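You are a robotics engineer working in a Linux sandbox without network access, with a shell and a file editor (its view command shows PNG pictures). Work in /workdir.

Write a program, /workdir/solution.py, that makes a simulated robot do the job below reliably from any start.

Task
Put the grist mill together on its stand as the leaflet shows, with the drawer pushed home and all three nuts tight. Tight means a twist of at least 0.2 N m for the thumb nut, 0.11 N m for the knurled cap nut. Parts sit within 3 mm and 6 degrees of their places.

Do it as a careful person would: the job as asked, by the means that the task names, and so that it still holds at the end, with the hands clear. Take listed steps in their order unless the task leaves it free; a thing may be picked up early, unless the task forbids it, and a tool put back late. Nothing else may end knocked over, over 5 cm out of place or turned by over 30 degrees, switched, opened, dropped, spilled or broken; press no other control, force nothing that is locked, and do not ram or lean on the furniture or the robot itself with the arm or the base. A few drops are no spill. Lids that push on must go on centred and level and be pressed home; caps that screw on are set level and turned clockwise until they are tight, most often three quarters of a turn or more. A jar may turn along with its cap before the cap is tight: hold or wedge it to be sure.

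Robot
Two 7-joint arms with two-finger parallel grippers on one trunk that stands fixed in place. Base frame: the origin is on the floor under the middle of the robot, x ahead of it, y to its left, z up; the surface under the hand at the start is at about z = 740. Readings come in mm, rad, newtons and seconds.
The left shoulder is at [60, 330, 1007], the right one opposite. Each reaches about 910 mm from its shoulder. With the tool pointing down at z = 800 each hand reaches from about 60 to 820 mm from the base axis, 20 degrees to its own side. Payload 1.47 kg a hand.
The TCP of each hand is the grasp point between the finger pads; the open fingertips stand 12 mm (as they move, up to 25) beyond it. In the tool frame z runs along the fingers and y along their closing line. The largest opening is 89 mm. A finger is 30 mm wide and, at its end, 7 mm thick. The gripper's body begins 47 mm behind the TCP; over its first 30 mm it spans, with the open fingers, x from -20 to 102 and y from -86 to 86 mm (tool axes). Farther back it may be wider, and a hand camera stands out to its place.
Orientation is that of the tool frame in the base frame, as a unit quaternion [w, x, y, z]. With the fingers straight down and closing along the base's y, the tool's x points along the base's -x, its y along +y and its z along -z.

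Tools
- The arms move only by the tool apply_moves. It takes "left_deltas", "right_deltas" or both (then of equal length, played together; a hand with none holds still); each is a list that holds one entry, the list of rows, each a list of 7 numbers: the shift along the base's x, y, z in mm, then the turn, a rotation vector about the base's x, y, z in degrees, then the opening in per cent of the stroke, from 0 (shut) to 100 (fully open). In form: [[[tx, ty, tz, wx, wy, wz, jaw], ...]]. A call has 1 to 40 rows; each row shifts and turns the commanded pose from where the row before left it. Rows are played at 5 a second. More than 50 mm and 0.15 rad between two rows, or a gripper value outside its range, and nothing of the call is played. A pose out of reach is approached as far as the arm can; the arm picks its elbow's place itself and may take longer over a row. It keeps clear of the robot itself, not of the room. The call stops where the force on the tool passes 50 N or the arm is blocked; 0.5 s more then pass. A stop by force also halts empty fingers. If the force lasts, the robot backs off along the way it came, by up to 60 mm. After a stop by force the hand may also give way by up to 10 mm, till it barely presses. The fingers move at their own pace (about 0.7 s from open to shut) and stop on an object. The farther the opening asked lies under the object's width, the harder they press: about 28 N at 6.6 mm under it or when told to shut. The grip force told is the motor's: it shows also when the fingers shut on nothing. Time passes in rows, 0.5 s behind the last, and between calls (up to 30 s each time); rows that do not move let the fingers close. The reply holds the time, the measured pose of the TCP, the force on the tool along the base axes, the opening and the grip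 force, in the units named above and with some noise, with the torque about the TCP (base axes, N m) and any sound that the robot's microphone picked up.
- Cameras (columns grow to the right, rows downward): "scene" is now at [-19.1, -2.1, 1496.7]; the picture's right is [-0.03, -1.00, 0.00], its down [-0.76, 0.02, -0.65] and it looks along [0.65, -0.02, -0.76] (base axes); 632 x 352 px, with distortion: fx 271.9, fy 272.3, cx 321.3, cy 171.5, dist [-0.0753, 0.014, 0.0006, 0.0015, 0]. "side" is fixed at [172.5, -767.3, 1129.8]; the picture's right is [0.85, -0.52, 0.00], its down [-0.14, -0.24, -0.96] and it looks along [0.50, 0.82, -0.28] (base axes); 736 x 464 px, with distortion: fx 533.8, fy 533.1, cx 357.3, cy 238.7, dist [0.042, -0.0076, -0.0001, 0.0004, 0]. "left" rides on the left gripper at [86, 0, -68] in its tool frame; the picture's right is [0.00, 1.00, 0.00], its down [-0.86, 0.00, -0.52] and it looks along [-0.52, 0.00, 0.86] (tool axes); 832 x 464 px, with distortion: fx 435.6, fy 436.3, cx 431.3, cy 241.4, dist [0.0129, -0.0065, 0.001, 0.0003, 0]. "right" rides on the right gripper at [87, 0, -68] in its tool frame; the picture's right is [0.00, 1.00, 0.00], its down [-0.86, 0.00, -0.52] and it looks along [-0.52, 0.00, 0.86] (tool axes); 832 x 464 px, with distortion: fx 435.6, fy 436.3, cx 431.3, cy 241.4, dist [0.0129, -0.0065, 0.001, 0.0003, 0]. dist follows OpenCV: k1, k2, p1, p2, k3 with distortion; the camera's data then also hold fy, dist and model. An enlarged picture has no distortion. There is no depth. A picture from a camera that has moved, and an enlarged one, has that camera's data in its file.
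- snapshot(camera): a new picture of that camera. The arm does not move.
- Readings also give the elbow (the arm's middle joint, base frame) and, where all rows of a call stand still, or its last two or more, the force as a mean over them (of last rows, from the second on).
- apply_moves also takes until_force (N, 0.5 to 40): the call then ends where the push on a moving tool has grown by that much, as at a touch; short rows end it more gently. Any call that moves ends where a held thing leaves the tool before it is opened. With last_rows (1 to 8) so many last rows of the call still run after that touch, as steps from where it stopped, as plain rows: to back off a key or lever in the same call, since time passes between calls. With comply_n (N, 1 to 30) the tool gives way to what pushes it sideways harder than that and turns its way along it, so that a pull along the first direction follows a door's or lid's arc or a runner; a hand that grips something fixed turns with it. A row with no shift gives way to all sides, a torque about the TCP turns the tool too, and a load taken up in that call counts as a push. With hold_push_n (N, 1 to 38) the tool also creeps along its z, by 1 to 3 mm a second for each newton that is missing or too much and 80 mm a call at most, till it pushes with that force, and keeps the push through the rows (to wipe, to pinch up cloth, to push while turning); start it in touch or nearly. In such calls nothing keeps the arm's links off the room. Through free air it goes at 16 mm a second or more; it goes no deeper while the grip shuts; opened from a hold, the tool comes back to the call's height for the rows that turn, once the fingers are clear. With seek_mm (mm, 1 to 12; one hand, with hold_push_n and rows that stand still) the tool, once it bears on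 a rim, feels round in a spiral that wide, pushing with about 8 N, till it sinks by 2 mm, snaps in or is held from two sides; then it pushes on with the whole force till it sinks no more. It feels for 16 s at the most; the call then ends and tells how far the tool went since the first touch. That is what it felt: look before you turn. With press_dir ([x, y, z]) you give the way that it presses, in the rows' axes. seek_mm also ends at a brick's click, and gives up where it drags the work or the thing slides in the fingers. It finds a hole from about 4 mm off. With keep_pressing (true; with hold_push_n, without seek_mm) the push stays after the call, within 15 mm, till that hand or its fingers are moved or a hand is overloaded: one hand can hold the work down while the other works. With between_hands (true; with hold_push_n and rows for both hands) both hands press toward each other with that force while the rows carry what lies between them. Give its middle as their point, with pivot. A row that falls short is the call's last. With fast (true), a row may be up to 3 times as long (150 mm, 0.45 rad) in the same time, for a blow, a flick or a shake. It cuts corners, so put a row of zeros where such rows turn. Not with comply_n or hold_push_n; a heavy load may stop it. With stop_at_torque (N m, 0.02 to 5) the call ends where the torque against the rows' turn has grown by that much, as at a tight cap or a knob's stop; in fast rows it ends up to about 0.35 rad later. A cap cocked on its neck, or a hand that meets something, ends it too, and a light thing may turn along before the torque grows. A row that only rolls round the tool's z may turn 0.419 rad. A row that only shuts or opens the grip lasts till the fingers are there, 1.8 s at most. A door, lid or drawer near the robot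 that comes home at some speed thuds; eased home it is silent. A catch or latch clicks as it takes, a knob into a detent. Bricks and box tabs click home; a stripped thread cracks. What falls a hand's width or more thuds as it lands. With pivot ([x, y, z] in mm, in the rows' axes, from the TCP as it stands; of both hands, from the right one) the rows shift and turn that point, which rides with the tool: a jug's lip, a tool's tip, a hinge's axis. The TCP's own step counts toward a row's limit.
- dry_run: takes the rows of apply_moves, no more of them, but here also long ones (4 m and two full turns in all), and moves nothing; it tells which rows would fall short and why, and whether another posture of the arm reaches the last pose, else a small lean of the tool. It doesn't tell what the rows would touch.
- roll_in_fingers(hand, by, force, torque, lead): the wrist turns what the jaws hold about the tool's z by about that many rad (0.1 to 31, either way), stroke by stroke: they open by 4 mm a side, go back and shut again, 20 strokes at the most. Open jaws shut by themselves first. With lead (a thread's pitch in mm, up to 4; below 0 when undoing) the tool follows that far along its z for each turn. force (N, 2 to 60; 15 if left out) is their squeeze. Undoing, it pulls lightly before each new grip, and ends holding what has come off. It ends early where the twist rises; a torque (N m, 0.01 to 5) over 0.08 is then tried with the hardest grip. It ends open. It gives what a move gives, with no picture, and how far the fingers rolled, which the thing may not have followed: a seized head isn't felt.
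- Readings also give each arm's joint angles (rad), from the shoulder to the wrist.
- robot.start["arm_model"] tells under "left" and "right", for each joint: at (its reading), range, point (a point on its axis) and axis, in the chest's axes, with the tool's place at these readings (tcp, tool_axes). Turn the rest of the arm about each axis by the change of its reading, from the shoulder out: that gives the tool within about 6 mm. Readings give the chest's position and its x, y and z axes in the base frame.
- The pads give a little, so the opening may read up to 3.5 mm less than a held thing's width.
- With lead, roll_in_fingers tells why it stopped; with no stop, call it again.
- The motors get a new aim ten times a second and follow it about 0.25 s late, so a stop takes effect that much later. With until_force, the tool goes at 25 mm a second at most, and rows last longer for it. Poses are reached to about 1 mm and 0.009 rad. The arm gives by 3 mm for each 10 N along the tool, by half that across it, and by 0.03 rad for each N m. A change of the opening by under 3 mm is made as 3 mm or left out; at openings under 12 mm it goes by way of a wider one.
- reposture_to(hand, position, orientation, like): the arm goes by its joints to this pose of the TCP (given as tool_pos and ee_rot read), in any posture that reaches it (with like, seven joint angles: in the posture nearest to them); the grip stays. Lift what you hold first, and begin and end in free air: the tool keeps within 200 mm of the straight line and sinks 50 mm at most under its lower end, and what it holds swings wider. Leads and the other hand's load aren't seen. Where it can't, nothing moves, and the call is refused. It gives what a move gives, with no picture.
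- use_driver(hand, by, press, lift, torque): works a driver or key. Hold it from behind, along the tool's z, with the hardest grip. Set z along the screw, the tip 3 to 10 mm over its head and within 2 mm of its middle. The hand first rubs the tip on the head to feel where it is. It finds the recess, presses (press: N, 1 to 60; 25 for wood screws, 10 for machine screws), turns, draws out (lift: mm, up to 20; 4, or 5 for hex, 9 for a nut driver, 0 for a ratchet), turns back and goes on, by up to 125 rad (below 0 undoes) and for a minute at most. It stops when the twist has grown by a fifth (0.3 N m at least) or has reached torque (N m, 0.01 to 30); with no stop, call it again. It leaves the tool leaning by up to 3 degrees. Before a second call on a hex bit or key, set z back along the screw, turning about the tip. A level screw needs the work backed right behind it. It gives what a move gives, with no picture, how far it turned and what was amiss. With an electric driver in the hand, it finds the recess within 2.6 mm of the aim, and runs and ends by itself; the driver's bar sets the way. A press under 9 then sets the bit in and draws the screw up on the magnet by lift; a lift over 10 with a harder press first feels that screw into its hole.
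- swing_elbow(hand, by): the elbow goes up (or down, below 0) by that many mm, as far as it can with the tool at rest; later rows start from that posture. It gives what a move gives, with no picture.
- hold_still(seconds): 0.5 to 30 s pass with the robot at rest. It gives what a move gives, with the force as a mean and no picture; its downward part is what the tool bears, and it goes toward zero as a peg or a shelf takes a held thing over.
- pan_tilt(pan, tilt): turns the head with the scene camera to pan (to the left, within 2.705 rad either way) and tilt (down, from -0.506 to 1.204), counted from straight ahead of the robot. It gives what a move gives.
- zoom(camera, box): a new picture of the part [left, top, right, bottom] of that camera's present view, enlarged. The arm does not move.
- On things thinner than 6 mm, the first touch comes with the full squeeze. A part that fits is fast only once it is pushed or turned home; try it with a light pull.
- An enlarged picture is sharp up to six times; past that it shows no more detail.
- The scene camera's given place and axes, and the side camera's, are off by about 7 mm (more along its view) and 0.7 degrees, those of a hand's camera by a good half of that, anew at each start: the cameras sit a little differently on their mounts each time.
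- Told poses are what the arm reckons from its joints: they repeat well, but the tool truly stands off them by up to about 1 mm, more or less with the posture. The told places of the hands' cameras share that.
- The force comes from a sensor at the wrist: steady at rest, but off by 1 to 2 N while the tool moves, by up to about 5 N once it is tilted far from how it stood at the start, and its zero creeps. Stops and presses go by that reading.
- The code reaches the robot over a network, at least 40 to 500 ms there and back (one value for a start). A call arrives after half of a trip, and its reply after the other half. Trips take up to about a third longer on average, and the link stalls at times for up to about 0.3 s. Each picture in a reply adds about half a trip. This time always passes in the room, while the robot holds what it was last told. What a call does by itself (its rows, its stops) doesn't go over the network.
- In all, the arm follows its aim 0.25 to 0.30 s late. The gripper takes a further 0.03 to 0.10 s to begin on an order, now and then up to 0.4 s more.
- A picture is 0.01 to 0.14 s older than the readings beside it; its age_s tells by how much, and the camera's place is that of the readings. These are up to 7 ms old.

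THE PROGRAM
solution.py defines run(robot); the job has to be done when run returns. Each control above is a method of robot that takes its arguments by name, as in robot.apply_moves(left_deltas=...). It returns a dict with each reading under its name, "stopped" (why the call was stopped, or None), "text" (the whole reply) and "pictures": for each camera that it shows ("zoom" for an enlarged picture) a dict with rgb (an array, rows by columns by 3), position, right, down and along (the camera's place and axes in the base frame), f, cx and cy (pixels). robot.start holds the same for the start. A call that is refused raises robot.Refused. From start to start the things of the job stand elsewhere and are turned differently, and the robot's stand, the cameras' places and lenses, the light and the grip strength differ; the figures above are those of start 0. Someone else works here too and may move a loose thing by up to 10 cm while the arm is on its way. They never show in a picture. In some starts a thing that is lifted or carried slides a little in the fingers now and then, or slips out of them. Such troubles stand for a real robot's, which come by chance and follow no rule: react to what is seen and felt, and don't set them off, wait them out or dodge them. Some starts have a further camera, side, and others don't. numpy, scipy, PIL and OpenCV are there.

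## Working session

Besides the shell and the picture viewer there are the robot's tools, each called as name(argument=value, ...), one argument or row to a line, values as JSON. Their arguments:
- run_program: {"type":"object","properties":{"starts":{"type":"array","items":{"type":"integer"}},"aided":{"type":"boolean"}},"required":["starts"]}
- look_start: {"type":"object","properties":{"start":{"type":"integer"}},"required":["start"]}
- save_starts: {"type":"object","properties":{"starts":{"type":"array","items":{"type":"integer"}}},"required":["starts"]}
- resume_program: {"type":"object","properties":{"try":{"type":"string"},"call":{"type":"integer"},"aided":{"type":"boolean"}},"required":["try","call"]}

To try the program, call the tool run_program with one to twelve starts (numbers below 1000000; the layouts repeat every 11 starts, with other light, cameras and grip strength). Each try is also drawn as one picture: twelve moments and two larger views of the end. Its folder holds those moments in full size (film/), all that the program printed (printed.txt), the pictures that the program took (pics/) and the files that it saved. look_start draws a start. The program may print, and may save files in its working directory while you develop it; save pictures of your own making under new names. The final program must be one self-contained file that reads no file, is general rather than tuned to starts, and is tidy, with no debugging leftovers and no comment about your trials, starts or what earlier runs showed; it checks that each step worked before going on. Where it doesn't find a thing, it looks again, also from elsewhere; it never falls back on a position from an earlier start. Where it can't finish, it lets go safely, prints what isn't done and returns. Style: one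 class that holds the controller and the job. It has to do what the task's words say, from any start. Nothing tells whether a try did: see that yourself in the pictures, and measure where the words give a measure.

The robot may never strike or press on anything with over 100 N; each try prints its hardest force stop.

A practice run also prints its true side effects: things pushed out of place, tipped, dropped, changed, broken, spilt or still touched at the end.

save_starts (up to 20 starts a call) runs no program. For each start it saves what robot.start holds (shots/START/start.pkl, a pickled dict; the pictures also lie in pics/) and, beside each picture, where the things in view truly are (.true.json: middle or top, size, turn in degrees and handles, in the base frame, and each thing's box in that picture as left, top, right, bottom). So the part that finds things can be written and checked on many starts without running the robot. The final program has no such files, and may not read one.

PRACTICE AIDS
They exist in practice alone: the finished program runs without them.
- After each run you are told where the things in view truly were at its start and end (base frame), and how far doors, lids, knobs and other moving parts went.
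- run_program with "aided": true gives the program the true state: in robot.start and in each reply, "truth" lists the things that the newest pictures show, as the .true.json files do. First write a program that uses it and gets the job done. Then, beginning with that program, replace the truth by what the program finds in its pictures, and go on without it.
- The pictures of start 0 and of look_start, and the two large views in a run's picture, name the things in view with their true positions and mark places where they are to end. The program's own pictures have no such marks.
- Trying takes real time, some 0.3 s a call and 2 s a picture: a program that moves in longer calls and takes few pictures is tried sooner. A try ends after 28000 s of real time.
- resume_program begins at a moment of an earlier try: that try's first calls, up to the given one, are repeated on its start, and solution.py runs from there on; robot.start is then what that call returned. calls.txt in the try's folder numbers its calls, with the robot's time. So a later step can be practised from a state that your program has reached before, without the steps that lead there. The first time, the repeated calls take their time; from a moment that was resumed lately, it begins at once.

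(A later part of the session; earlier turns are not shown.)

```bash
cd /workdir; cat src/c_models.py src/d_vision.py
```

```text
# ---------------------------------------------------------------- the parts, each with its origin under its axis

def grips(width, floor, height, yaws=(0,), places=((0, 0),), fits=True, flat=False):
    """Ways to pinch a part, each along the y of a frame: the fingertips bear on it at about that height and stay above floor.

    A grip that isn't good enough to fit the part with still serves to move it about the table.
    """
    return [Record(width=width, frame=upright(x, y, height, yaw), depth=height - floor, fits=fits, flat=flat)
            for x, y in places for yaw in yaws]


def tilts(*angles, about=(0, 1, 0)):
    """Ways other than upright in which a part can lie."""
    return [spin(angle * np.array(about)) for angle in angles]


WARM, COOL = 1, -1
STUD = 66.0
HEX_YAWS = (0, 15, 30, 45)
ALL_YAWS = range(0, 180, 15)

STAND_POSTS = [tube(0, 8, 12, 8.2)] + [tube(0, 112, 4, 0, 0, s * STUD) for s in BOTH]
STAND = shape(
    [block(-54, 54, -82, 82, -8, 0), block(-68, 54, -81, 81, -58, -52), *STAND_POSTS]
    + [block(-52, 52, s * 43.4, s * 79.5, -52, -8) for s in BOTH],
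    [oblong(-54, 54, -82, 82, 0, 24), circle(11.4, 8), circle(9.1, 8)]
    + [circle(5.35, 0, 19.5 * x, 19.5 * y, 14) for x, y in ((1, 0), (-1, 0), (0, 1), (0, -1))]
    + [circle(2.9, 113, 0, s * STUD, 10) for s in BOTH],
    [(3.95, 3, 99, 0, s * STUD) for s in BOTH], tint=WARM, period=360)

KNOB = shift(-47.5, 0, 22) @ spin([0, -90, 0])
DRAWER = shape(
    [block(-47.5, 47.5, s * 39.3, s * 42.2, 0, 39.6) for s in BOTH]
    + [block(s * 44.5, s * 47.5, -42, 42, 0, 39.6) for s in BOTH] + [block(-47, 47, -42, 42, 0, 3)]
    + moved(KNOB, [tube(0, 9, 5), tube(9, 19, 8.7)]),
    [oblong(-47.5, 47.5, -42.2, 42.2, 39.6), oblong(-44.3, 44.5, -39.3, 39.3, 39.6), oblong(-47.5, 47.5, -42.2, 42.2, 0),
     placed(KNOB, np.vstack([circle(8.3, 19.3, count=48), circle(8.9, 9)] + [lines([(0, s * 8.9, 9), (0, s * 8.9, 18)]) for s in BOTH]))]
    + [lines([(x, y, 0), (x, y, 39.6)], 6) for x in (-47.3, 47.3) for y in (-42, 42)],
    tint=WARM, period=360, rests=tilts(180, 90) + tilts(90, -90, about=(1, 0, 0)),
    grips=grips(3, 20, 30, (0, 180), [(-25, 40.7), (-25, -40.7)], flat=True) + grips(84.4, 12, 20, (0, 180), fits=False)
    + grips(3, 20, 30, (0, 180), [(20, 40.7), (20, -40.7)], fits=False) + grips(3, 20, 30, (90, 270), [(46, 0)], fits=False))

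SIEVE = shape(
    [tube(0, 10.5, 28, 25.5), tube(0, 2.6, 28, 12.65)],
    [circle(28, 10.5), circle(25.5, 10.5), circle(12.65, 2.6), circle(12.65, 0), circle(28, 0)], [(28, 0, 10.5)],
    tint=COOL, period=0, rests=tilts(180, 90), grips=grips(56, 1.3, 6))

BUSH = shape(
    [tube(8, 15.3, 10.95, 6.2), tube(0, 8, 7.85, 6.2), tube(14.8, 16, 10.35, (6.2, 7.3))],
    [circle(10.95, 15.3), circle(7.3, 16), circle(6.1, 14.8), circle(10.95, 8), circle(7.85, 0.5), circle(6.3, 0)],
    [(10.95, 8, 15), (7.85, 1, 8)], tint=WARM, period=0, rests=tilts(180, 90, 67), grips=grips(21.9, 9.3, 12.3))

SPINDLE = shape(
    [tube(0, 15, 6), tube(15, 19, 10), tube(19, 67, 7.2), tube(67, 117, 6), tube(117, 126.4, 4.1), tube(126.4, 136, 3)],
    [circle(10, 19), circle(10, 15), circle(5.7, 116.6, count=18), circle(2, 136, count=8), circle(5.7, 0, count=18),
     hex_prism(14, 19, 67), hex_prism(8, 117, 126.4)], [(6, 1, 15), (6, 67, 116), (3, 127, 135)],
    tint=COOL, period=60, rests=tilts(92), grips=grips(12, 70, 88, HEX_YAWS) + grips(12, 97, 107, HEX_YAWS, fits=False))

CONE = shape(
    [tube(0, 7, 18.6, 7), tube(7, 22, (18.6, 11.8), 7)],
    [lines(hexagon(14.45, 22), 10, True), lines(hexagon(14.45, 0), 10, True), circle(11.8, 22), circle(18.8, 6), circle(18.8, 0)],
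    [(18.9, 0, 6), ((18.8, 11.9), 7, 22)], tint=COOL, period=60, rests=tilts(180, 116), grips=grips(37.6, 1.0, 4, HEX_YAWS))

WORM = shape(
    [tube(0, 24, 10.5, 7)] + [tube(z - 1, z + 1, 13.5, 7) for z in (3, 15.5)],
    [lines(hexagon(14.45, z), 10, True) for z in (0.2, 23.8)] + [circle(10.5, 23.8), circle(10.5, 0.2), circle(13.9, 16.5)],
    [(10.5, 0, 24)], tint=COOL, period=60, reversible=True, rests=tilts(90), grips=grips(27.8, 2, 12, HEX_YAWS))

HOUSING = shape(
    [tube(0, 35.9, 33.3, 28.7), tube(19, 23, 33, 22.9)] + [block(s * 31, s * 79.6, -12, 12, 0, 7) for s in BOTH],
    [circle(radius, 35.9, count=22, arc=(start + 13, start + 167)) for radius in (33.3, 28.7) for start in (90, 270)]
    + [circle(22.9, 23), circle(33.3, 0), circle(28.7, 0)] + [circle(4.2, 7, s * STUD, 0, 16) for s in BOTH]
    + [lines([(s * 33, 12, z), (s * 79.6, 12, z), (s * 79.6, -12, z), (s * 33, -12, z)]) for s in BOTH for z in (0, 7)],
    [(33.3, 8, 26)], tint=WARM, period=180, rests=tilts(180) + [spin([0, s * 16, 0]) @ spin([90, 0, 0]) for s in BOTH],
    grips=grips(66.6, 9, 20, ALL_YAWS) + grips(24, 0.7, 3.5, (0, 180), [(58, 0)], fits=False)
    + grips(8.8, 25, 31, (90, 270), [(28.9, 0)], fits=False))

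RING = shape(
    [tube(0, 22, 28.45, (19, 24.9))] + [block(-5.4, 5.4, s * 27, s * 33, 5.9, 12.2) for s in BOTH],
    [circle(28.45, 22), circle(24.9, 22), circle(28.45, 0), circle(20.5, 0)]
    + [lines([(-5.4, s * 28, z), (-5.4, s * 33, z), (5.4, s * 33, z), (5.4, s * 28, z)], 6)
       for s in BOTH for z in (5.9, 12.2)],
    [(28.45, 0, 22)], tint=COOL, period=180, rests=tilts(180, 90), grips=grips(56.9, 13.3, 17.5, ALL_YAWS))

HOPPER = shape(
    [tube(0, 10, 32, 29.15), tube(10, 36, (32, 49), (29.15, 47.4)), tube(36, 47, 49, 47.4)],
    [circle(49, 47, count=48), circle(47.4, 47, count=48), circle(32, 0), circle(29.15, 0), circle(49, 36)],
    [(49, 36, 47), (32, 0, 10), ((32, 49), 10, 36)], tint=COOL, period=0, rests=tilts(180, 90, 65),
    grips=grips(4, 38, 42.5, (0, 180), [(0, 47)]) + grips(64, 0.7, 2, fits=False))

SLEEVE = shape(
    [tube(0, 83.6, 8, 4.5)], [circle(8, 83.1, count=24), circle(4.5, 82.6, count=24), circle(8, 0, count=24)],
    [(8, 0, 83)], tint=0, period=0, reversible=True, rests=tilts(90), grips=grips(16, 62, 73) + grips(16, 40, 50, fits=False))

BAR = shape(
    [block(-80, 80, -14, 14, 0, 7.7)],
    [oblong(-79.9, 79.9, -13.9, 13.9, z) for z in (0, 7.7)] + [circle(8.4, 7.7, count=24)]
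    + [circle(4.5, 7.7, s * STUD, 0, 16) for s in BOTH],
    tint=WARM, period=180, reversible=True, rests=[],
    grips=grips(28, 0.5, 4, flat=True) + grips(28, 0.5, 4, (0, 180), [(45, 0)], fits=False))

NUT = shape(
    [tube(4, 13, 13, 4.1), tube(0, 4, 9.9, 4.1)],
    [circle(12.8, 13), circle(4.1, 13, count=24), circle(13.3, 3.9), circle(9.9, 0), circle(4.1, 0, count=24)],
    [(13.35, 4, 12), (9.9, 0, 4)], tint=WARM, period=0, rests=tilts(180, 90), grips=grips(26.6, 3, 8))

CRANK = shape(
    [tube(0, 10, 11, 4), block(8, 76, -7, 7, 2.5, 7), tube(7, 24, (7, 10), 0, 70), tube(24, 38, 11.3, 0, 70)],
    [circle(11, 10), circle(11, 0), circle(11.35, 33.2, 70)] + [lines(hexagon(8.4, z, 30), 6, True) for z in (0, 10)]
    + [lines([(9, 7.1, z), (75.8, 7.1, z), (75.8, -7.1, z), (9, -7.1, z)], 14) for z in (2.5, 6.5)],
    [(11, 0, 10), ((7, 8), 9, 16, 70, 0), ((8, 11.3), 16, 22, 70, 0), (11.35, 23, 33, 70, 0)], tint=COOL, period=360,
    rests=tilts(-159) + tilts(79, -79, about=(1, 0, 0)),
    grips=grips(14, 1.0, 4.5, (0, 180), [(30, 0)], flat=True) + grips(22, 1.0, 5, (0, 160, 180, 200), fits=False)
    + grips(22.6, 21, 29, range(0, 360, 30), [(70, 0)], fits=False))

CAP = shape(
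    [tube(3.6, 13.7, 10.6), tube(0, 3.6, 7.85, 3.2)],
    [circle(10.4, 13.7), circle(11, 3.6), circle(7.85, 0), circle(3.5, 0, count=18)], [(11, 3.6, 12.7), (7.85, 0, 3.6)],
    tint=WARM, period=0, rests=tilts(180, 90, 50), grips=grips(22, 3, 8))

TABLE = 740.0
STAND_HEIGHT = 58.0

# The room as it lies round the stand: the side wall, the leaning leaflet and the next bench's things.
WALL = 560.0
FURNITURE = ([block(135 + 12 * step, 330, 95, WALL, -58, -28 + 30 * step) for step in range(7)]
             + [block(-170, 150, -900, -487, -58, 0), block(150, 400, -900, -590, -58, 170),
                block(400, 450, -900, WALL, -58, 190), block(-12, 12, -103, 103, -58, -52)])
DRAWER_LANE = block(-188, -54, -68, 68, -58, 0)

# The rack that the long parts come on, and their places on it.
RACK_SLOTS = [(BAR, upright(0, 0, 16)), (SLEEVE, upright(-60, 56, 8)), (SLEEVE, upright(-10, 56, 8)),
              (SPINDLE, upright(50, 56, 8, 90))]
RACK_POSTS = [tube(8, 23, 14, 6.3, 50, 56)] + [block(x - 3, x + 3, -19, 19, 8, 16) for x in (-40, 40)]
RACK = shape(
    [block(-90, 90, -28, 82.6, 0, 8), *RACK_POSTS],
    [oblong(-90, 90, -28, 82.6, 8, 48)] + [placed(slot, kind.edges) for kind, slot in RACK_SLOTS[:3]], tint=0, period=360)


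def layer(height):
    return block(0, 1300, -1000, 900, TABLE, TABLE + height)


def step(name, kind, seat, free, stop=0.0, press=3.0, pitch=0.0, torque=0.0):
    """A part's seat on the stand, and the heights over it at which the part comes free and at which the hand stops.

    The hand presses so much farther to feel the seat. A nut rests at the stop until it is screwed down.
    """
    return Record(name=name, kind=kind, seat=seat, free=free, stop=stop, press=press, pitch=pitch, torque=torque)


CRANK_YAW = -30
LEAFLET = [
    step("drawer", DRAWER, upright(-4, 0, -52), 45),
    step("sieve ring", SIEVE, upright(0, 0, 0), 8),
    step("lower bush", BUSH, upright(0, 0, 0), 11, stop=2.5, press=5),
    step("spindle", SPINDLE, upright(0, 0, 1), 40),
    step("cone burr", CONE, upright(0, 0, 20), 117),
    step("feed worm", WORM, upright(0, 0, 42), 95),
    step("burr housing", HOUSING, upright(0, 0, 0, 90), 137),
    step("ring burr", RING, upright(0, 0, 23, 90), 113),
    step("hopper", HOPPER, upright(0, 0, 36), 101),
    step("left sleeve", SLEEVE, upright(0, STUD, 8), 105, stop=16, press=0),
    step("right sleeve", SLEEVE, upright(0, -STUD, 8), 105, stop=16, press=0),
    step("bridge bar", BAR, upright(0, 0, 92, 90), 45),
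    step("left thumb nut", NUT, upright(0, STUD, 100), 13, stop=7.5, pitch=1.25, torque=0.33),
    step("right thumb nut", NUT, upright(0, -STUD, 100), 13, stop=7.5, pitch=1.25, torque=0.33),
    step("upper bush", BUSH, upright(0, 0, 92), 45),
    step("crank", CRANK, upright(0, 0, 117, CRANK_YAW), 20),
    step("cap nut", CAP, upright(0, 0, 127), 10, stop=6.3, pitch=1.0, torque=0.2),
]
ROTOR = (SPINDLE, CONE, WORM, CRANK)
LANKY = (SPINDLE, SLEEVE)


# ---------------------------------------------------------------- fitting models to pictures

SEEN = 0.3


def view_of(picture):
    """A picture without distortion, with its camera's pose and lens."""
    camera = shift(*picture["position"])
    camera[:3, :3] = Rotation.from_matrix(np.stack([picture[k] for k in ("right", "down", "along")], 1)).as_matrix()
    lens = np.array([[picture["f"], 0, picture["cx"]], [0, picture.get("fy", picture["f"]), picture["cy"]], [0, 0, 1]])
    rgb = np.ascontiguousarray(picture["rgb"])
    if "dist" in picture:
        rgb = cv2.undistort(rgb, lens, np.array(picture["dist"], float))
    image = np.log(cv2.GaussianBlur(rgb.astype(np.float32), (0, 0), 0.9) + 25)
    return Record(rgb=rgb, image=image, lens=lens, camera=camera, screens=[], slopes={})


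def project(view, points, camera=None):
    local = carry(inverse(view.camera if camera is None else camera), points) @ view.lens.T
    return local[..., :2] / np.maximum(local[..., 2:], 1.0)


def magnification(view, point):
    """Pixels per mm at a point."""
    return view.lens[0, 0] / max(30.0, (point - view.camera[:3, 3]) @ view.camera[:3, 2])


def sample(image, pixels):
    flat = pixels.reshape(-1, 2).astype(np.float32)
    padded = np.resize(flat, (-(-len(flat) // 1000) * 1000, 2)).reshape(-1, 1000, 2)
    values = cv2.remap(image, padded, None, cv2.INTER_LINEAR, borderMode=cv2.BORDER_REPLICATE)
    return values.reshape(-1, image.shape[2])[:len(flat)].reshape(*pixels.shape[:-1], -1)


def hidden(solids, points, eye):
    """Which points the solids hide from the eye."""
    rays = eye - points
    length = np.linalg.norm(rays, axis=1, keepdims=True)
    rays, blocked = rays / length, np.zeros(len(points), bool)
    for solid in solids:
        start, heading = (points - solid.pose[:3, 3]) @ solid.pose[:3, :3], rays @ solid.pose[:3, :3] + 1e-9
        crossings = np.stack([(side * solid.half - start) / heading for side in BOTH])
        enter = np.maximum(crossings.min(0).max(1), 0.8)
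        leave = np.minimum(crossings.max(0).min(1), length[:, 0] - 30)
        near = np.flatnonzero((leave > enter) & ~blocked)
        steps = enter[near, None] + (leave - enter)[near, None] * np.linspace(0, 1, 24) ** 1.5
        blocked[near] = (distance([solid], points[near, None] + rays[near, None] * steps[..., None]) < -0.25).any(1)
    return blocked


def visible_edges(view, model, pose):
    """Place in the model's frame, pixel, image normal and length in pixels of each edge sample that the view shows."""
    eye = view.camera[:3, 3]
    samples = outline(model, carry(inverse(pose), eye))
    points = carry(pose, samples[:, :3])
    pixels = project(view, points)
    tangents = 10 * (project(view, carry(pose, samples[:, :3] + 0.1 * samples[:, 3:])) - pixels)
    lengths = np.linalg.norm(tangents, axis=1) + 1e-9
    shown = ((pixels > 6) & (pixels < np.array(view.image.shape[1::-1]) - 7)).all(1)
    shown[shown] = ~hidden(moved(pose, model.solids) + view.screens, points[shown], eye)
    return samples[shown, :3], pixels[shown], (tangents[:, ::-1] * [1, -1] / lengths[:, None])[shown], lengths[shown]


def slopes(view, blur):
    """Each pixel's edge direction as a doubled angle, of length about one on any clear edge."""
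    blur = 0.7 * 1.4 ** max(0, round(math.log(blur / 0.7, 1.4)))
    if blur not in view.slopes:
        smooth = cv2.GaussianBlur(view.image, (0, 0), blur)
        gx, gy = (cv2.Sobel(smooth, -1, dx, 1 - dx) * (blur + 0.7) / 4 for dx in (1, 0))
        xx, xy, yy = (gx * gx).sum(2), (gx * gy).sum(2), (gy * gy).sum(2)
        view.slopes[blur] = np.stack([xx - yy, 2 * xy], 2) / (xx + yy + 0.15 ** 2)[..., None]
    return view.slopes[blur]


def doubled(normals):
    return np.stack([normals[:, 0] ** 2 - normals[:, 1] ** 2, 2 * normals[:, 0] * normals[:, 1]], 1)


def search(views, model, poses, reach, rise=0):
    """The poses, each slid by up to reach and raised by up to rise (mm) to suit the pictures' edges, the best first."""
    scale = max(magnification(view, poses[0][:3, 3]) for view in views)
    stride = max(1 / scale, reach / 10)
    ticks = np.arange(-math.ceil(reach / stride), math.ceil(reach / stride) + 1) * stride
    slides = np.stack(np.meshgrid(ticks, ticks, np.arange(0, rise + 0.1, 2 * stride)), -1).reshape(-1, 3)
    found = []
    for pose in poses:
        scores, count = np.zeros(len(slides)), 12
        for view in views:
            points, pixels, normals, _ = visible_edges(view, model, pose)
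            if len(points) >= 12:
                middle = carry(pose, points.mean(0))
                step = stride * magnification(view, middle)
                moves = np.round((project(view, middle + slides) - project(view, middle)) / step)
                _, first, index = np.unique(moves @ [1e4, 1], return_index=True, return_inverse=True)
                edges = sample(slopes(view, 0.6 * step), pixels + step * moves[first, None])
                scores += np.einsum("gpk,pk->g", edges, doubled(normals))[index]
                count += len(points)
        found.append((scores.max() / count, shift(*slides[scores.argmax()]) @ pose if count > 12 else pose))
    return [pose for _, pose in sorted(found, key=lambda pair: -pair[0])]


def nearest_edges(view, pixels, normals, reach):
    """Offset and weight of the likeliest edge within reach (pixels) of each sample."""
    offsets = np.arange(-math.ceil(reach) - 1, math.ceil(reach) + 1.1, 0.5)
    along = normals[:, ::-1] * [1, -1]
    centres = pixels[:, None] + offsets[:, None] * normals[:, None]
    change = sum(sample(view.image, centres + (step * along + normals)[:, None])
                 - sample(view.image, centres + (step * along - normals)[:, None]) for step in (-2, 0, 2))
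    strength = np.linalg.norm(change, axis=-1) / 3
    before, middle, after = strength[:, :-2], strength[:, 1:-1], strength[:, 2:]
    peaks = np.where((middle >= before) & (middle > after), middle, 0)
    best = (np.sqrt(peaks) * np.exp(-(offsets[1:-1] / reach) ** 2)).argmax(1)
    rows = np.arange(len(pixels))
    a, b, c = before[rows, best], middle[rows, best], after[rows, best]
    found = offsets[1:-1][best] + 0.25 * np.clip((a - c) / np.minimum(a - 2 * b + c, -1e-6), -1, 1)
    return found, np.clip((peaks[rows, best] - 0.03) / 0.09, 0, 1)


def least_squares(residuals, start, weights, scale, prior):
    """Robust Gauss-Newton; prior holds each unknown's spread about zero."""
    values, prior = np.array(start, float), np.maximum(prior, 1e-4)
    for _ in range(4):
        now = residuals(values)
        jacobian = np.stack([(residuals(values + 0.01 * unit) - now) / 0.01 for unit in np.eye(len(values))], 1)
        trust = weights / (1 + (now / scale) ** 2) ** 2
        normal = jacobian.T @ (jacobian * trust[:, None]) + np.diag(prior ** -2.0)
        values -= np.linalg.solve(normal, jacobian.T @ (trust * now) + values * prior ** -2.0)
    return values


def nudge(values):
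    return shift(*values[:3]) @ spin(values[3:])


def match_edges(view, model, pose, reach):
    """The model's visible edge samples with the picture's edges that lie within reach (mm); None if too few show."""
    points, pixels, normals, lengths = visible_edges(view, model, pose)
    if len(points) < 12:
        return None
    scale = magnification(view, carry(pose, points.mean(0)))
    reach = max(2.0 / scale, reach)
    offsets, clarity = nearest_edges(view, pixels, normals, reach * scale)
    return Record(view=view, points=points, pixels=pixels + offsets[:, None] * normals, normals=normals, scale=scale, reach=reach,
                  lengths=lengths / scale, clarity=clarity, weights=clarity * 20 / len(points) / (0.08 + 0.15 / scale) ** 2)


def misfit(match, pose, camera=None):
    """How far (mm) each matched edge sample lies beside its edge."""
    return ((project(match.view, carry(pose, match.points), camera) - match.pixels) * match.normals).sum(1) / match.scale


def refine(views, model, pose, spread, frame=None, reaches=(1.5, 1.0, 0.6, 0.4)):
    """Lay the model on the pictures' edges, moving it about a frame by about the spread (three mm, three degrees).

    The score is the share of its edges that the pictures bear out; the evidence weighs their length against the rest's.
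    """
    frame = pose if frame is None else frame
    inner, values = inverse(frame) @ pose, np.zeros(6)
    for reach in reaches:
        matches = [match for match in (match_edges(view, model, pose, reach) for view in views) if match]
        if not matches:
            return Record(kind=model, pose=pose, score=0.0, evidence=-np.inf)
        values = least_squares(lambda v: np.concatenate([misfit(match, frame @ nudge(v) @ inner) for match in matches]), values,
                               np.concatenate([match.weights for match in matches]), matches[0].reach / 2, spread)
        pose = frame @ nudge(values) @ inner
    slack = 0.25 if len(views) == 1 else 0.45
    support = np.concatenate([match.clarity * np.exp(-(misfit(match, pose) / (slack + 0.7 / match.scale)) ** 2) for match in matches])
    return Record(kind=model, pose=pose, score=float(support.mean()), matches=matches,
                  evidence=np.concatenate([match.lengths for match in matches]) @ (support - SEEN) / len(matches))
```

```bash
cd /workdir; cat src/e_plan.py src/f_find.py
```

```text
# ---------------------------------------------------------------- the hand's shape and the room it needs

FULL_OPENING = 89.0
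CAMERA_IN_TOOL = shift(86.5, 0, -67.5) @ spin([0, -31.15, 0]) @ turn(90)
MARGINS = (0, 2, 4, 7, 11, 16, 24)
MAP_CORNER, MAP_SIZE = np.array([100, -950]), (1100, 1750)
LINK_RADIUS = 55
LOW = 60
HOVER = 60.0
TRUNK = [block(-100, 10, -45, 45, 0, 1600)] + [tube(0, 1080, 65, 0, 60, s * 330) for s in BOTH]
HAND_CENTRES = np.array([(0, 0, -150), (80, 0, -85), (0, 0, -20)])


def fingertip(width):
    """How far the fingertips stand beyond the TCP."""
    return math.sqrt(55 ** 2 - (width / 2 - 8.5) ** 2) - 29.6


def fingers(width, tip):
    half = width / 2
    return [block(-15, 15, s * half, s * (half + thick), tip - back, tip - front)
            for s in BOTH for thick, front, back in ((7, 0, 10), (13, 10, 40))]


def hand_body(width):
    tip, half = fingertip(width), width / 2
    links = [block(-across, across, s * inner, s * outer, tip - back, tip - front) for s in BOTH
             for across, inner, outer, front, back in ((15, half + 4, half + 24, 37, 72), (8, half + 20, half + 40, 48, 85),
                                                       (8, 45, half + 50, 58, 105))]
    return links + [block(-23, 30, -52, 52, -80, -47), block(-37, 37, -52, 52, -150, -80), tube(-260, -150, 42),
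                    block(-56, -32, -17, 17, -120, -83), block(82, 112, -14, 14, -98, -66),
                    block(36, 62, -7, 7, -128, -102), block(62, 90, -7, 7, -112, -86)]


@functools.lru_cache(maxsize=None)
def hand_points(width, shut_to):
    """Points on the hand; the fourth column is 0 for those that may come close to what lies under them."""
    return np.vstack([np.insert(skin(fingers(width, fingertip(shut_to)), 6), 3, 0, 1),
                      np.insert(skin(hand_body(width), 11), 3, 1, 1)])


def opening_for(width):
    return min(FULL_OPENING, round(width + 14))


def grip_pose(grip, lean):
    """The tool in the part's frame, with the middle of the pads' lowest stretch on the grip's point."""
    sin, cos = math.sin(math.radians(abs(lean))), math.cos(math.radians(lean))
    across = min(30, grip.depth / max(sin, 1e-9)) / 2
    on_pad = shift(np.sign(lean) * (15 - across), 0, fingertip(grip.width) - (grip.depth - across * sin) / cos)
    return grip.frame @ hand_down(0, lean) @ inverse(on_pad)


def grips_offered(part, skews=(0,)):
    """The grips on a part. If it lies, those with about a level closing line, tipped to face upward and turned by the skews."""
    if standing(part.pose):
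        return part.kind.grips
    floor, offered = max(TABLE, carry(part.pose, part.kind.hull)[:, 2].min()), {}
    frames = [(grip, part.pose @ one @ grip.frame) for grip in part.kind.grips for one in symmetries(part.kind)]
    frames.sort(key=lambda pair: abs(pair[1][2, 1]))
    for (grip, frame), skew in itertools.product(frames, skews):
        slope, tipped = abs(frame[2, 1]), math.degrees(math.atan2(frame[2, 0], frame[2, 2]))
        key, local, width = (grip, skew, round(tipped / 30) % 12), grip.frame @ spin([0, tipped, 0]) @ turn(skew), grip.width
        if key in offered or slope > abs(frames[0][1][2, 1]) + 0.3:
            continue
        if skew:
            along, across, _ = np.abs(carry(inverse(local), part.kind.hull)).T
            width = 4 * math.ceil(across[along < 22].max() / 2)
        depth = frame[2, 3] - floor - 1.2 - slope * (width / 2 + 14) - max(0, fingertip(grip.width) - fingertip(min(width, FULL_OPENING)))
        if depth > 1.5 and width < FULL_OPENING - 4:
            offered[key] = Record(width=width, frame=local, depth=min(8, depth), fits=grip.fits and not skew, flat=grip.flat and not skew)
    return list(offered.values())


def can_pinch(kind, grip, hold, entry):
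    """Whether the open hand gets to a hold from so far back along its fingers, and shuts there, without meeting the part."""
    wide, shut = (hand_points(width, grip.width)[:, :3] for width in (opening_for(grip.width), grip.width + 2))
    return distance(kind.solids, carry(hold, np.vstack([wide, wide - [0, 0, entry], shut]))).min() > 0.3


def clamped(in_hand, grip):
    """A held part's pose in the tool; flat faces lie midway between the jaws and parallel to them."""
    if not grip.flat:
        return in_hand
    frame = in_hand @ grip.frame
    (x, y, z), normal = frame[:3, 3], frame[:3, 1] * np.sign(frame[1, 1])
    return shift(x, 0, z) @ spin_onto(normal, [0, 1, 0]) @ shift(-x, -y, -z) @ in_hand


def placings(kind, hold, points, spots):
    """Poses in which a part in some hold can be let go at the spots, as nearly upright as the table lets the hand, with costs."""
    middle, releases = shift(*extent(kind, np.eye(4))[0] * [1, 1, 0]), []
    level = turn(math.degrees(math.atan2(hold[1, 1], hold[0, 1])))[:3, 0]
    bases = [np.eye(4)] + [spin_onto(hold[:3, 1], level)] * int(abs(hold[2, 1]) > 0.15)
    for base, tip in itertools.product(bases, {s * tip for tip in (0, 20, 35, 50, 65, 80, 90, 120, 150, 180) for s in BOTH}):
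        pose = lying(kind, middle @ spin(tip * level) @ base @ inverse(middle), 0)
        drop = max(0, 0.4 - (carry(pose @ hold, points[:, :3])[:, 2] - 4 * points[:, 3]).min())
        if drop < 8:
            releases.append((tilt_of(pose) / 2 + drop + 1 + (pose @ hold)[2, 2], shift(z=drop) @ pose))
    releases.sort(key=lambda release: release[0])
    turns = [one for one in symmetries(kind) if one[2, 2] > 0][::2 if kind.period == 0 else 1]
    return [(cost + spot.cost, spot.pose @ one @ pose) for cost, pose in releases[:3] for spot in spots for one in turns]


def viewpoint(point, yaw, lean, reach):
    """The tool pose from which its camera looks at a point from that far away."""
    pose = hand_down(yaw, lean)
    return shift(*(point - carry(pose @ CAMERA_IN_TOOL, [0, 0, reach]))) @ pose


def terrain(solids, wall):
    """Maps of the solids' height over the table, widened by each margin and by a link's radius; the tall solids; the wall's y."""
    heights = np.zeros(MAP_SIZE, np.uint8)
    skins = [(skin([solid], 5 if solid.radii is not None else 1e3), solid) for solid in solids]
    for points, solid in sorted(skins, key=lambda pair: pair[0][:, 2].max()):
        top = int(np.clip(points[:, 2].max() - TABLE + 0.3, 0, 255))
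        corners = np.round((points[:, :2] - MAP_CORNER)[:, ::-1]).astype(np.int32)
        if solid.radii is not None and solid.radii[1].min() > 20 and solid.pose[2, 2] > 0.99:
            outer, inner = solid.radii[0].max(), solid.radii[1].min()
            centre = np.round((solid.pose[:2, 3] - MAP_CORNER)[::-1]).astype(int)
            cv2.circle(heights, tuple(map(int, centre)), round((outer + inner) / 2), top, round(outer - inner))
        else:
            cv2.fillConvexPoly(heights, cv2.convexHull(corners), top)
    maps = [heights]
    for growth in np.diff(MARGINS):
        maps.append(cv2.dilate(maps[-1], cv2.getStructuringElement(cv2.MORPH_ELLIPSE, (2 * growth + 1,) * 2)))
    low = cv2.dilate(np.minimum(heights, LOW), np.ones((2 * LINK_RADIUS + 1,) * 2, np.uint8))
    return Record(maps=maps, low=low, tall=[solid for points, solid in skins if points[:, 2].max() > TABLE + LOW], wall=wall)


def map_cells(points):
    x, y = (np.clip(points[..., k] - MAP_CORNER[k] + 0.5, 0, MAP_SIZE[k] - 1).astype(int) for k in (0, 1))
    return x * MAP_SIZE[1] + y


def hand_clearance(room, tools, points):
    """For each tool pose, the widest margin that its points keep from the terrain and the wall; -1 if they touch."""
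    world = points[:, :3] @ tools[:, :3, :3].transpose(0, 2, 1) + tools[:, None, :3, 3]
    cells, height, beside = map_cells(world), world[..., 2] - TABLE, room.wall - 8 - world[..., 1].max(1)
    clearance = np.full(len(tools), -1)
    for margin, heights in zip(MARGINS, room.maps):
        clearance[(height - margin * points[:, 3] > heights.ravel()[cells]).all(1) & (beside > margin)] = margin
    return clearance


def lift_for(room, part):
    """How far a part has to rise to be clear of what stands within its outline."""
    points = carry(part.pose, part.kind.hull)
    within = points.mean(0) + np.linspace(0, 1, 5)[:, None, None] * (points - points.mean(0))
    return max(HOVER, TABLE + room.maps[1].ravel()[map_cells(within)].max() + 15 - points[:, 2].min())


def arm_solids(arm, joints):
    tools, points, _ = forward(arm, joints)
    shoulder, elbow, wrist = points[0, [1, 3, 5]]
    return rod(shoulder, elbow, 60) + rod(elbow, wrist, 55) + moved(tools[0], [block(-70, 125, -100, 100, -310, 30)])


def arm_clearance(room, arm, joints):
    """For each row of joint angles, how far the links stay from the terrain and the wall, and they and the hand from the robot."""
    tools, points, axes = forward(arm, joints)
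    elbow, wrist = points[:, 3], points[:, 5]
    links = [(elbow, 55 * axes[:, 3]), (wrist, 42 * axes[:, 5])]
    links += [(elbow + share * (wrist - elbow), 30 * axes[:, 3]) for share in (0.3, 0.55, 0.8)]
    centres = np.stack([point + side * across for side in (-1, 0, 1) for point, across in links], 1)
    hand = HAND_CENTRES @ tools[:, :3, :3].transpose(0, 2, 1) + tools[:, None, :3, 3]
    gaps = np.hstack([distance(room.tall, centres), distance(arm.keep_out, np.hstack([centres, hand])),
                      centres[..., 2] - TABLE - room.low.ravel()[map_cells(centres)], room.wall - centres[..., 1]])
    return gaps.min(1) - LINK_RADIUS


def posture_cost(joints):
    """How near the arm is to being stretched out, folded up, or at the end of its wrist roll."""
    elbow, roll = joints[:, 3], np.abs(joints[:, 6])
    return 10 * np.abs(elbow - np.clip(elbow, 0.8, 2.55)) + 4 * np.maximum(roll - 2.6, 0) + np.where(roll > 2.96, np.inf, 0)


def clearance_cost(clearance):
    return np.where(clearance < 2, np.inf, np.interp(clearance, (2, 4, 7, 11, 16), (9, 4, 1.5, 0.4, 0)))


def stances(room, arm, tools, points, lift):
    """What it costs to take each of some tool poses, by room and reach, and the posture that far above it."""
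    flat = tools.reshape(-1, 4, 4)
    least = clearance_cost(hand_clearance(room, flat, points))
    costs, joints = np.full(len(flat), np.inf), np.zeros((len(flat), 7))
    for swivel in (0, 0.5, -0.5, 1.0, -1.0):
        trial = np.flatnonzero(least + abs(swivel) + 0.5 < costs)
        if not len(trial):
            break
        high, reached = postures(arm, shift(z=lift) @ flat[trial], swivel)
        low, also = solve(arm, flat[trial], high, 12)
        trial, high, low = (values[reached & also] for values in (trial, high, low))
        if len(trial):
            gap = arm_clearance(room, arm, np.vstack([high, low])).reshape(2, -1).min(0)
            total = least[trial] + np.maximum(posture_cost(high), posture_cost(low)) + abs(swivel) + clearance_cost((gap - 8) / 2)
            better = total < costs[trial]
            costs[trial[better]], joints[trial[better]] = total[better], high[better]
    return costs.reshape(tools.shape[:-2]), joints.reshape(*tools.shape[:-2], 7)


# ---------------------------------------------------------------- finding things in pictures from above

CELL = 1.5
PLAN_CORNER, PLAN_SIZE = np.array([50.0, -760.0]), (710, 1020)
OVERHEAD = np.array([0, 0, 1e5])


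def uncovered(view):
    """The pixels that none of the view's screens cover."""
    mask = np.zeros(view.image.shape[:2], np.float32)
    mask[6:-6, 6:-6] = 1
    for solid in view.screens:
        corners = np.clip(project(view, skin([solid], 25)), -1e4, 1e4).round().astype(np.int32)
        cv2.fillConvexPoly(mask, cv2.convexHull(corners), 0)
    return cv2.erode(mask, np.ones((5, 5)))


def overlaid(views, layers, height):
    """The mean of the views' layers in each cell of the plane at a height over the table; a layer's last channel is its weight."""
    cells = np.array([[0, CELL, PLAN_CORNER[0]], [CELL, 0, PLAN_CORNER[1]], [0, 0, TABLE + height], [0, 0, 1]])
    total = sum(cv2.warpPerspective(layer, view.lens @ inverse(view.camera)[:3] @ cells, PLAN_SIZE[::-1],
                                    flags=cv2.INTER_LINEAR | cv2.WARP_INVERSE_MAP) for view, layer in zip(views, layers))
    return total[..., :-1] / (total[..., -1:] + 0.3)


def ground_plan(views):
    """A function of the height over the table: the views' mean edge direction in each cell of that plane."""
    layers = []
    for view in views:
        directions = (slopes(view, 0.7) @ [1, -1j]) * complex(*view.camera[:2, 0]) ** 2
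        layers.append(np.float32(np.dstack([directions.real, directions.imag, np.ones(directions.shape)]) * uncovered(view)[..., None]))
    return functools.lru_cache(maxsize=None)(lambda height: overlaid(views, layers, height).view(np.complex64).ravel())


def leftovers(views, frame, bounds, radius, count):
    """Places on a level patch where the views show a thing of about that radius besides their screens, each with its weight."""
    layers = []
    for view in views:
        mask = uncovered(view)
        edges = cv2.GaussianBlur(np.linalg.norm(slopes(view, 0.7), axis=2) * mask, (0, 0), 3)
        layers.append(np.dstack([np.sqrt(edges) * mask, mask]))
    cells = np.insert(PLAN_CORNER + CELL * np.indices(PLAN_SIZE).transpose(1, 2, 0), 2, frame[2, 3], 2)
    inside = distance(moved(frame, [block(*bounds, -1, 1)]), cells) < 0
    busy = np.maximum(overlaid(views, layers, frame[2, 3] + 8 - TABLE)[..., 0] - 0.35, 0) * inside
    busy = cv2.GaussianBlur(cv2.morphologyEx(busy, cv2.MORPH_OPEN, np.ones((4, 4))), (0, 0), 0.6 * radius / CELL)
    places = []
    while len(places) < count and busy.max() > 0.002:
        places.append((busy.max(), cells[np.unravel_index(busy.argmax(), PLAN_SIZE)]))
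        busy[np.linalg.norm(cells - places[-1][1], axis=2) < radius + 12] = 0
    return places


def sightings(plane, model, rest, yaws, count):
    """The likeliest few poses of a model that lies on the table as at rest, turned by one of the yaws."""
    samples = outline(model, carry(inverse(rest), OVERHEAD))
    points, tangents = carry(rest, samples[:, :3]), samples[:, 3:] @ rest[:3, :3].T
    shown = (np.abs(tangents[:, 2]) < 0.8) & ~hidden(moved(rest, model.solids), points, OVERHEAD)
    points, tangents = points[shown], tangents[shown, 0] + 1j * tangents[shown, 1]
    busy = (np.abs(plane(2 * round(points[:, 2].min() / 2) + 4)) > 0.25).reshape(PLAN_SIZE).astype(np.uint8)
    busy = cv2.morphologyEx(cv2.morphologyEx(busy, cv2.MORPH_OPEN, np.ones((2, 2))), cv2.MORPH_CLOSE, np.ones((45, 45)))
    lattice = np.zeros(PLAN_SIZE, bool)
    stride = 1 if len(yaws) == 1 else 2
    lattice[75:-75:stride, 75:-75:stride] = True
    cells = np.flatnonzero(lattice & (busy > 0))
    scores = np.zeros((len(yaws), len(cells)), np.float32)
    for row, yaw in zip(scores, yaws):
        offsets = np.round(carry(turn(yaw), points)[:, :2] / CELL).astype(int) @ [PLAN_SIZE[1], 1]
        expected = -np.exp(-2j * (np.angle(tangents) + math.radians(yaw))).astype(np.complex64)
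        for offset, height, direction in zip(offsets, 2 * np.round(points[:, 2] / 2), expected):
            row += (plane(height).take(cells + offset, mode="clip") * direction).real
    places = PLAN_CORNER + CELL * np.stack(np.unravel_index(cells, PLAN_SIZE), 1)
    poses = []
    for _ in range(count if len(cells) else 0):
        row, column = np.unravel_index(scores.argmax(), scores.shape)
        poses.append(upright(*places[column], TABLE, yaws[row]) @ rest)
        alike = np.abs(wrap(np.array(yaws) - yaws[row])) < 45
        scores[np.ix_(alike, np.hypot(*(places - places[column]).T) < 12)] = -np.inf
    return poses


def wrong_tint(view, model, pose):
    """From 0 to 1, how far a thing's colour is from the model's, which is warmer or cooler than the table."""
    under, table = sample(view.image, project(view, carry(pose, skin(model.solids, 4)))), view.image[::8, ::8]
    warmth = np.median(under[:, 0] - under[:, 2]) - np.median(table[..., 0] - table[..., 2])
    return np.clip((0.1 - warmth) * model.tint / 0.15, 0, 1)


def confirm(views, model, pose):
    """A pose on the table as the views together give it, and how well they bear it out."""
    found = refine(views, model, pose, [2, 2, 0, 0, 0, 4], shift(*pose[:3, 3]), (3.5, 2, 1.5))
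    if found.score:
        found.score -= 0.25 * np.mean([wrong_tint(match.view, model, found.pose) for match in found.matches])
    return found


def locate(view, part, reach, yaws):
    """A part's fit to one picture, slid level by up to reach and turned about the vertical by one of the yaws."""
    middle = shift(*(part.pose[:3, 3] if standing(part.pose) else extent(part.kind, part.pose)[0]))
    start = search([view], part.kind, [middle @ turn(yaw) @ inverse(middle) @ part.pose for yaw in yaws], reach)[0]
    return refine([view], part.kind, start, [3, 3, 0, 0, 0, 3 * (part.kind.period > 0 or not standing(part.pose))], middle)


def still_there(views, part):
    found = confirm(views, part.kind, part.pose)
    return found.score > 0.4 and np.linalg.norm((found.pose - part.pose)[:3, 3]) < 3


def attitudes(kind, floor):
    """For each way in which a part can rest on the floor, that pose about its middle and the yaws that give it all its looks."""
    middle, radius = extent(kind, np.eye(4))
    stride = min(15, round(240 / radius))
    return [(lying(kind, rest @ shift(*-middle), floor),
             range(0, 360 if abs(rest[2, 2]) < 0.99 else kind.period if kind.period > 60 else 1, stride))
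            for rest in [np.eye(4)] + kind.rests]


def jiggle(views, kind, pose):
    """A part's pose in any attitude near the given one."""
    middle, radius = extent(kind, np.eye(4))
    middle = shift(*middle)
    for angle in (24, 12, 12, 6) + (6, 3) * int(radius > 40):
        spins = [spin(angle * axis) for axis in np.vstack([np.zeros(3), np.eye(3), -np.eye(3)])]
        pose = search(views, kind, [shift(z=-4) @ pose @ middle @ one @ inverse(middle) for one in spins], 5, 8)[0]
    return refine(views, kind, pose, [3, 3, 3, 5, 5, 5], pose @ middle, (3, 2, 1.5, 1, 0.7))


def pin_down(views, kind, point):
    """The ways in which a part may lie near a point: at rest on the level of that point, or propped on something."""
    (middle, radius), floor, fits = extent(kind, np.eye(4)), point[2], []
    for rest, yaws in attitudes(kind, floor):
        poses = [upright(*point[:2], 0, yaw) @ rest for yaw in yaws]
        for pose in search(views, kind, poses, 12 + radius / 2)[:3]:
            fit = refine(views, kind, pose, [3, 3, 0.3, 0.1, 0.1, 5], shift(*carry(pose, middle)), (3, 2, 1.5, 1, 0.7))
            fit.pose, fit.evidence = lying(kind, fit.pose, floor), 1.2 * fit.evidence
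            fits.append(fit)
        fits += [jiggle(views, kind, pose) for pose in search(views, kind, poses, 12 + radius / 2, 42)[:3]]
    for fit in fits:
        fit.evidence *= 1 - 0.5 * np.mean([wrong_tint(view, kind, fit.pose) for view in views])
        fit.pose = max(fit.pose @ symmetries(kind), key=lambda pose: round(pose[2, 2], 6))
    return fits


def depth_into(a, b):
    """How deep two parts lie in one another; below zero where they are apart."""
    return -min(distance(solids_of([p]), carry(q.pose, q.kind.hull)).min() for p, q in ((a, b), (b, a)))


def overlap(a, b):
    (middle, radius), (other, more) = extent(a.kind, a.pose), extent(b.kind, b.pose)
    return np.linalg.norm(middle - other) < radius + more and (depth_into(a, b) > 1 or np.hypot(*(middle - other)[:2]) < 12)


def likeliest(candidates, wanted):
    """The candidates that together explain the most, with no more of a kind than are wanted and no two in one place."""
    candidates = [one for one in candidates if one.score > SEEN]
    if not candidates:
        return []
    rules = [([one.kind is kind for one in candidates], wanted.count(kind)) for kind in wanted]
    rules += [([one in pair for one in candidates], 1) for pair in itertools.combinations(candidates, 2) if overlap(*pair)]
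    rows, limits = zip(*rules)
    chosen = milp([SEEN - one.score for one in candidates], integrality=1, bounds=(0, 1),
                  constraints=(np.array(rows, float), 0, limits)).x
    return [one for one, share in zip(candidates, chosen) if share > 0.5]


def find_rack(views):
    poses = sightings(ground_plan(views), RACK, np.eye(4), range(0, 360, 3), 4)
    return max((confirm(views, RACK, pose) for pose in poses), key=lambda found: found.score)


def find_parts(views, rack, wanted):
    """Those of the wanted kinds that stand upright on the table or in the rack."""
    plane, candidates = ground_plan(views), []
    for kind in dict.fromkeys(wanted):
        yaws = range(0, kind.period, 4) if kind.period > 60 else [0]
        poses = [pose for pose in sightings(plane, kind, np.eye(4), yaws, 8) if not overlap(rack, Record(kind=kind, pose=pose))]
        poses += [rack.pose @ slot for other, slot in RACK_SLOTS if other is kind]
        candidates += [confirm(views, kind, pose) for pose in poses]
    return likeliest(candidates, wanted)
```

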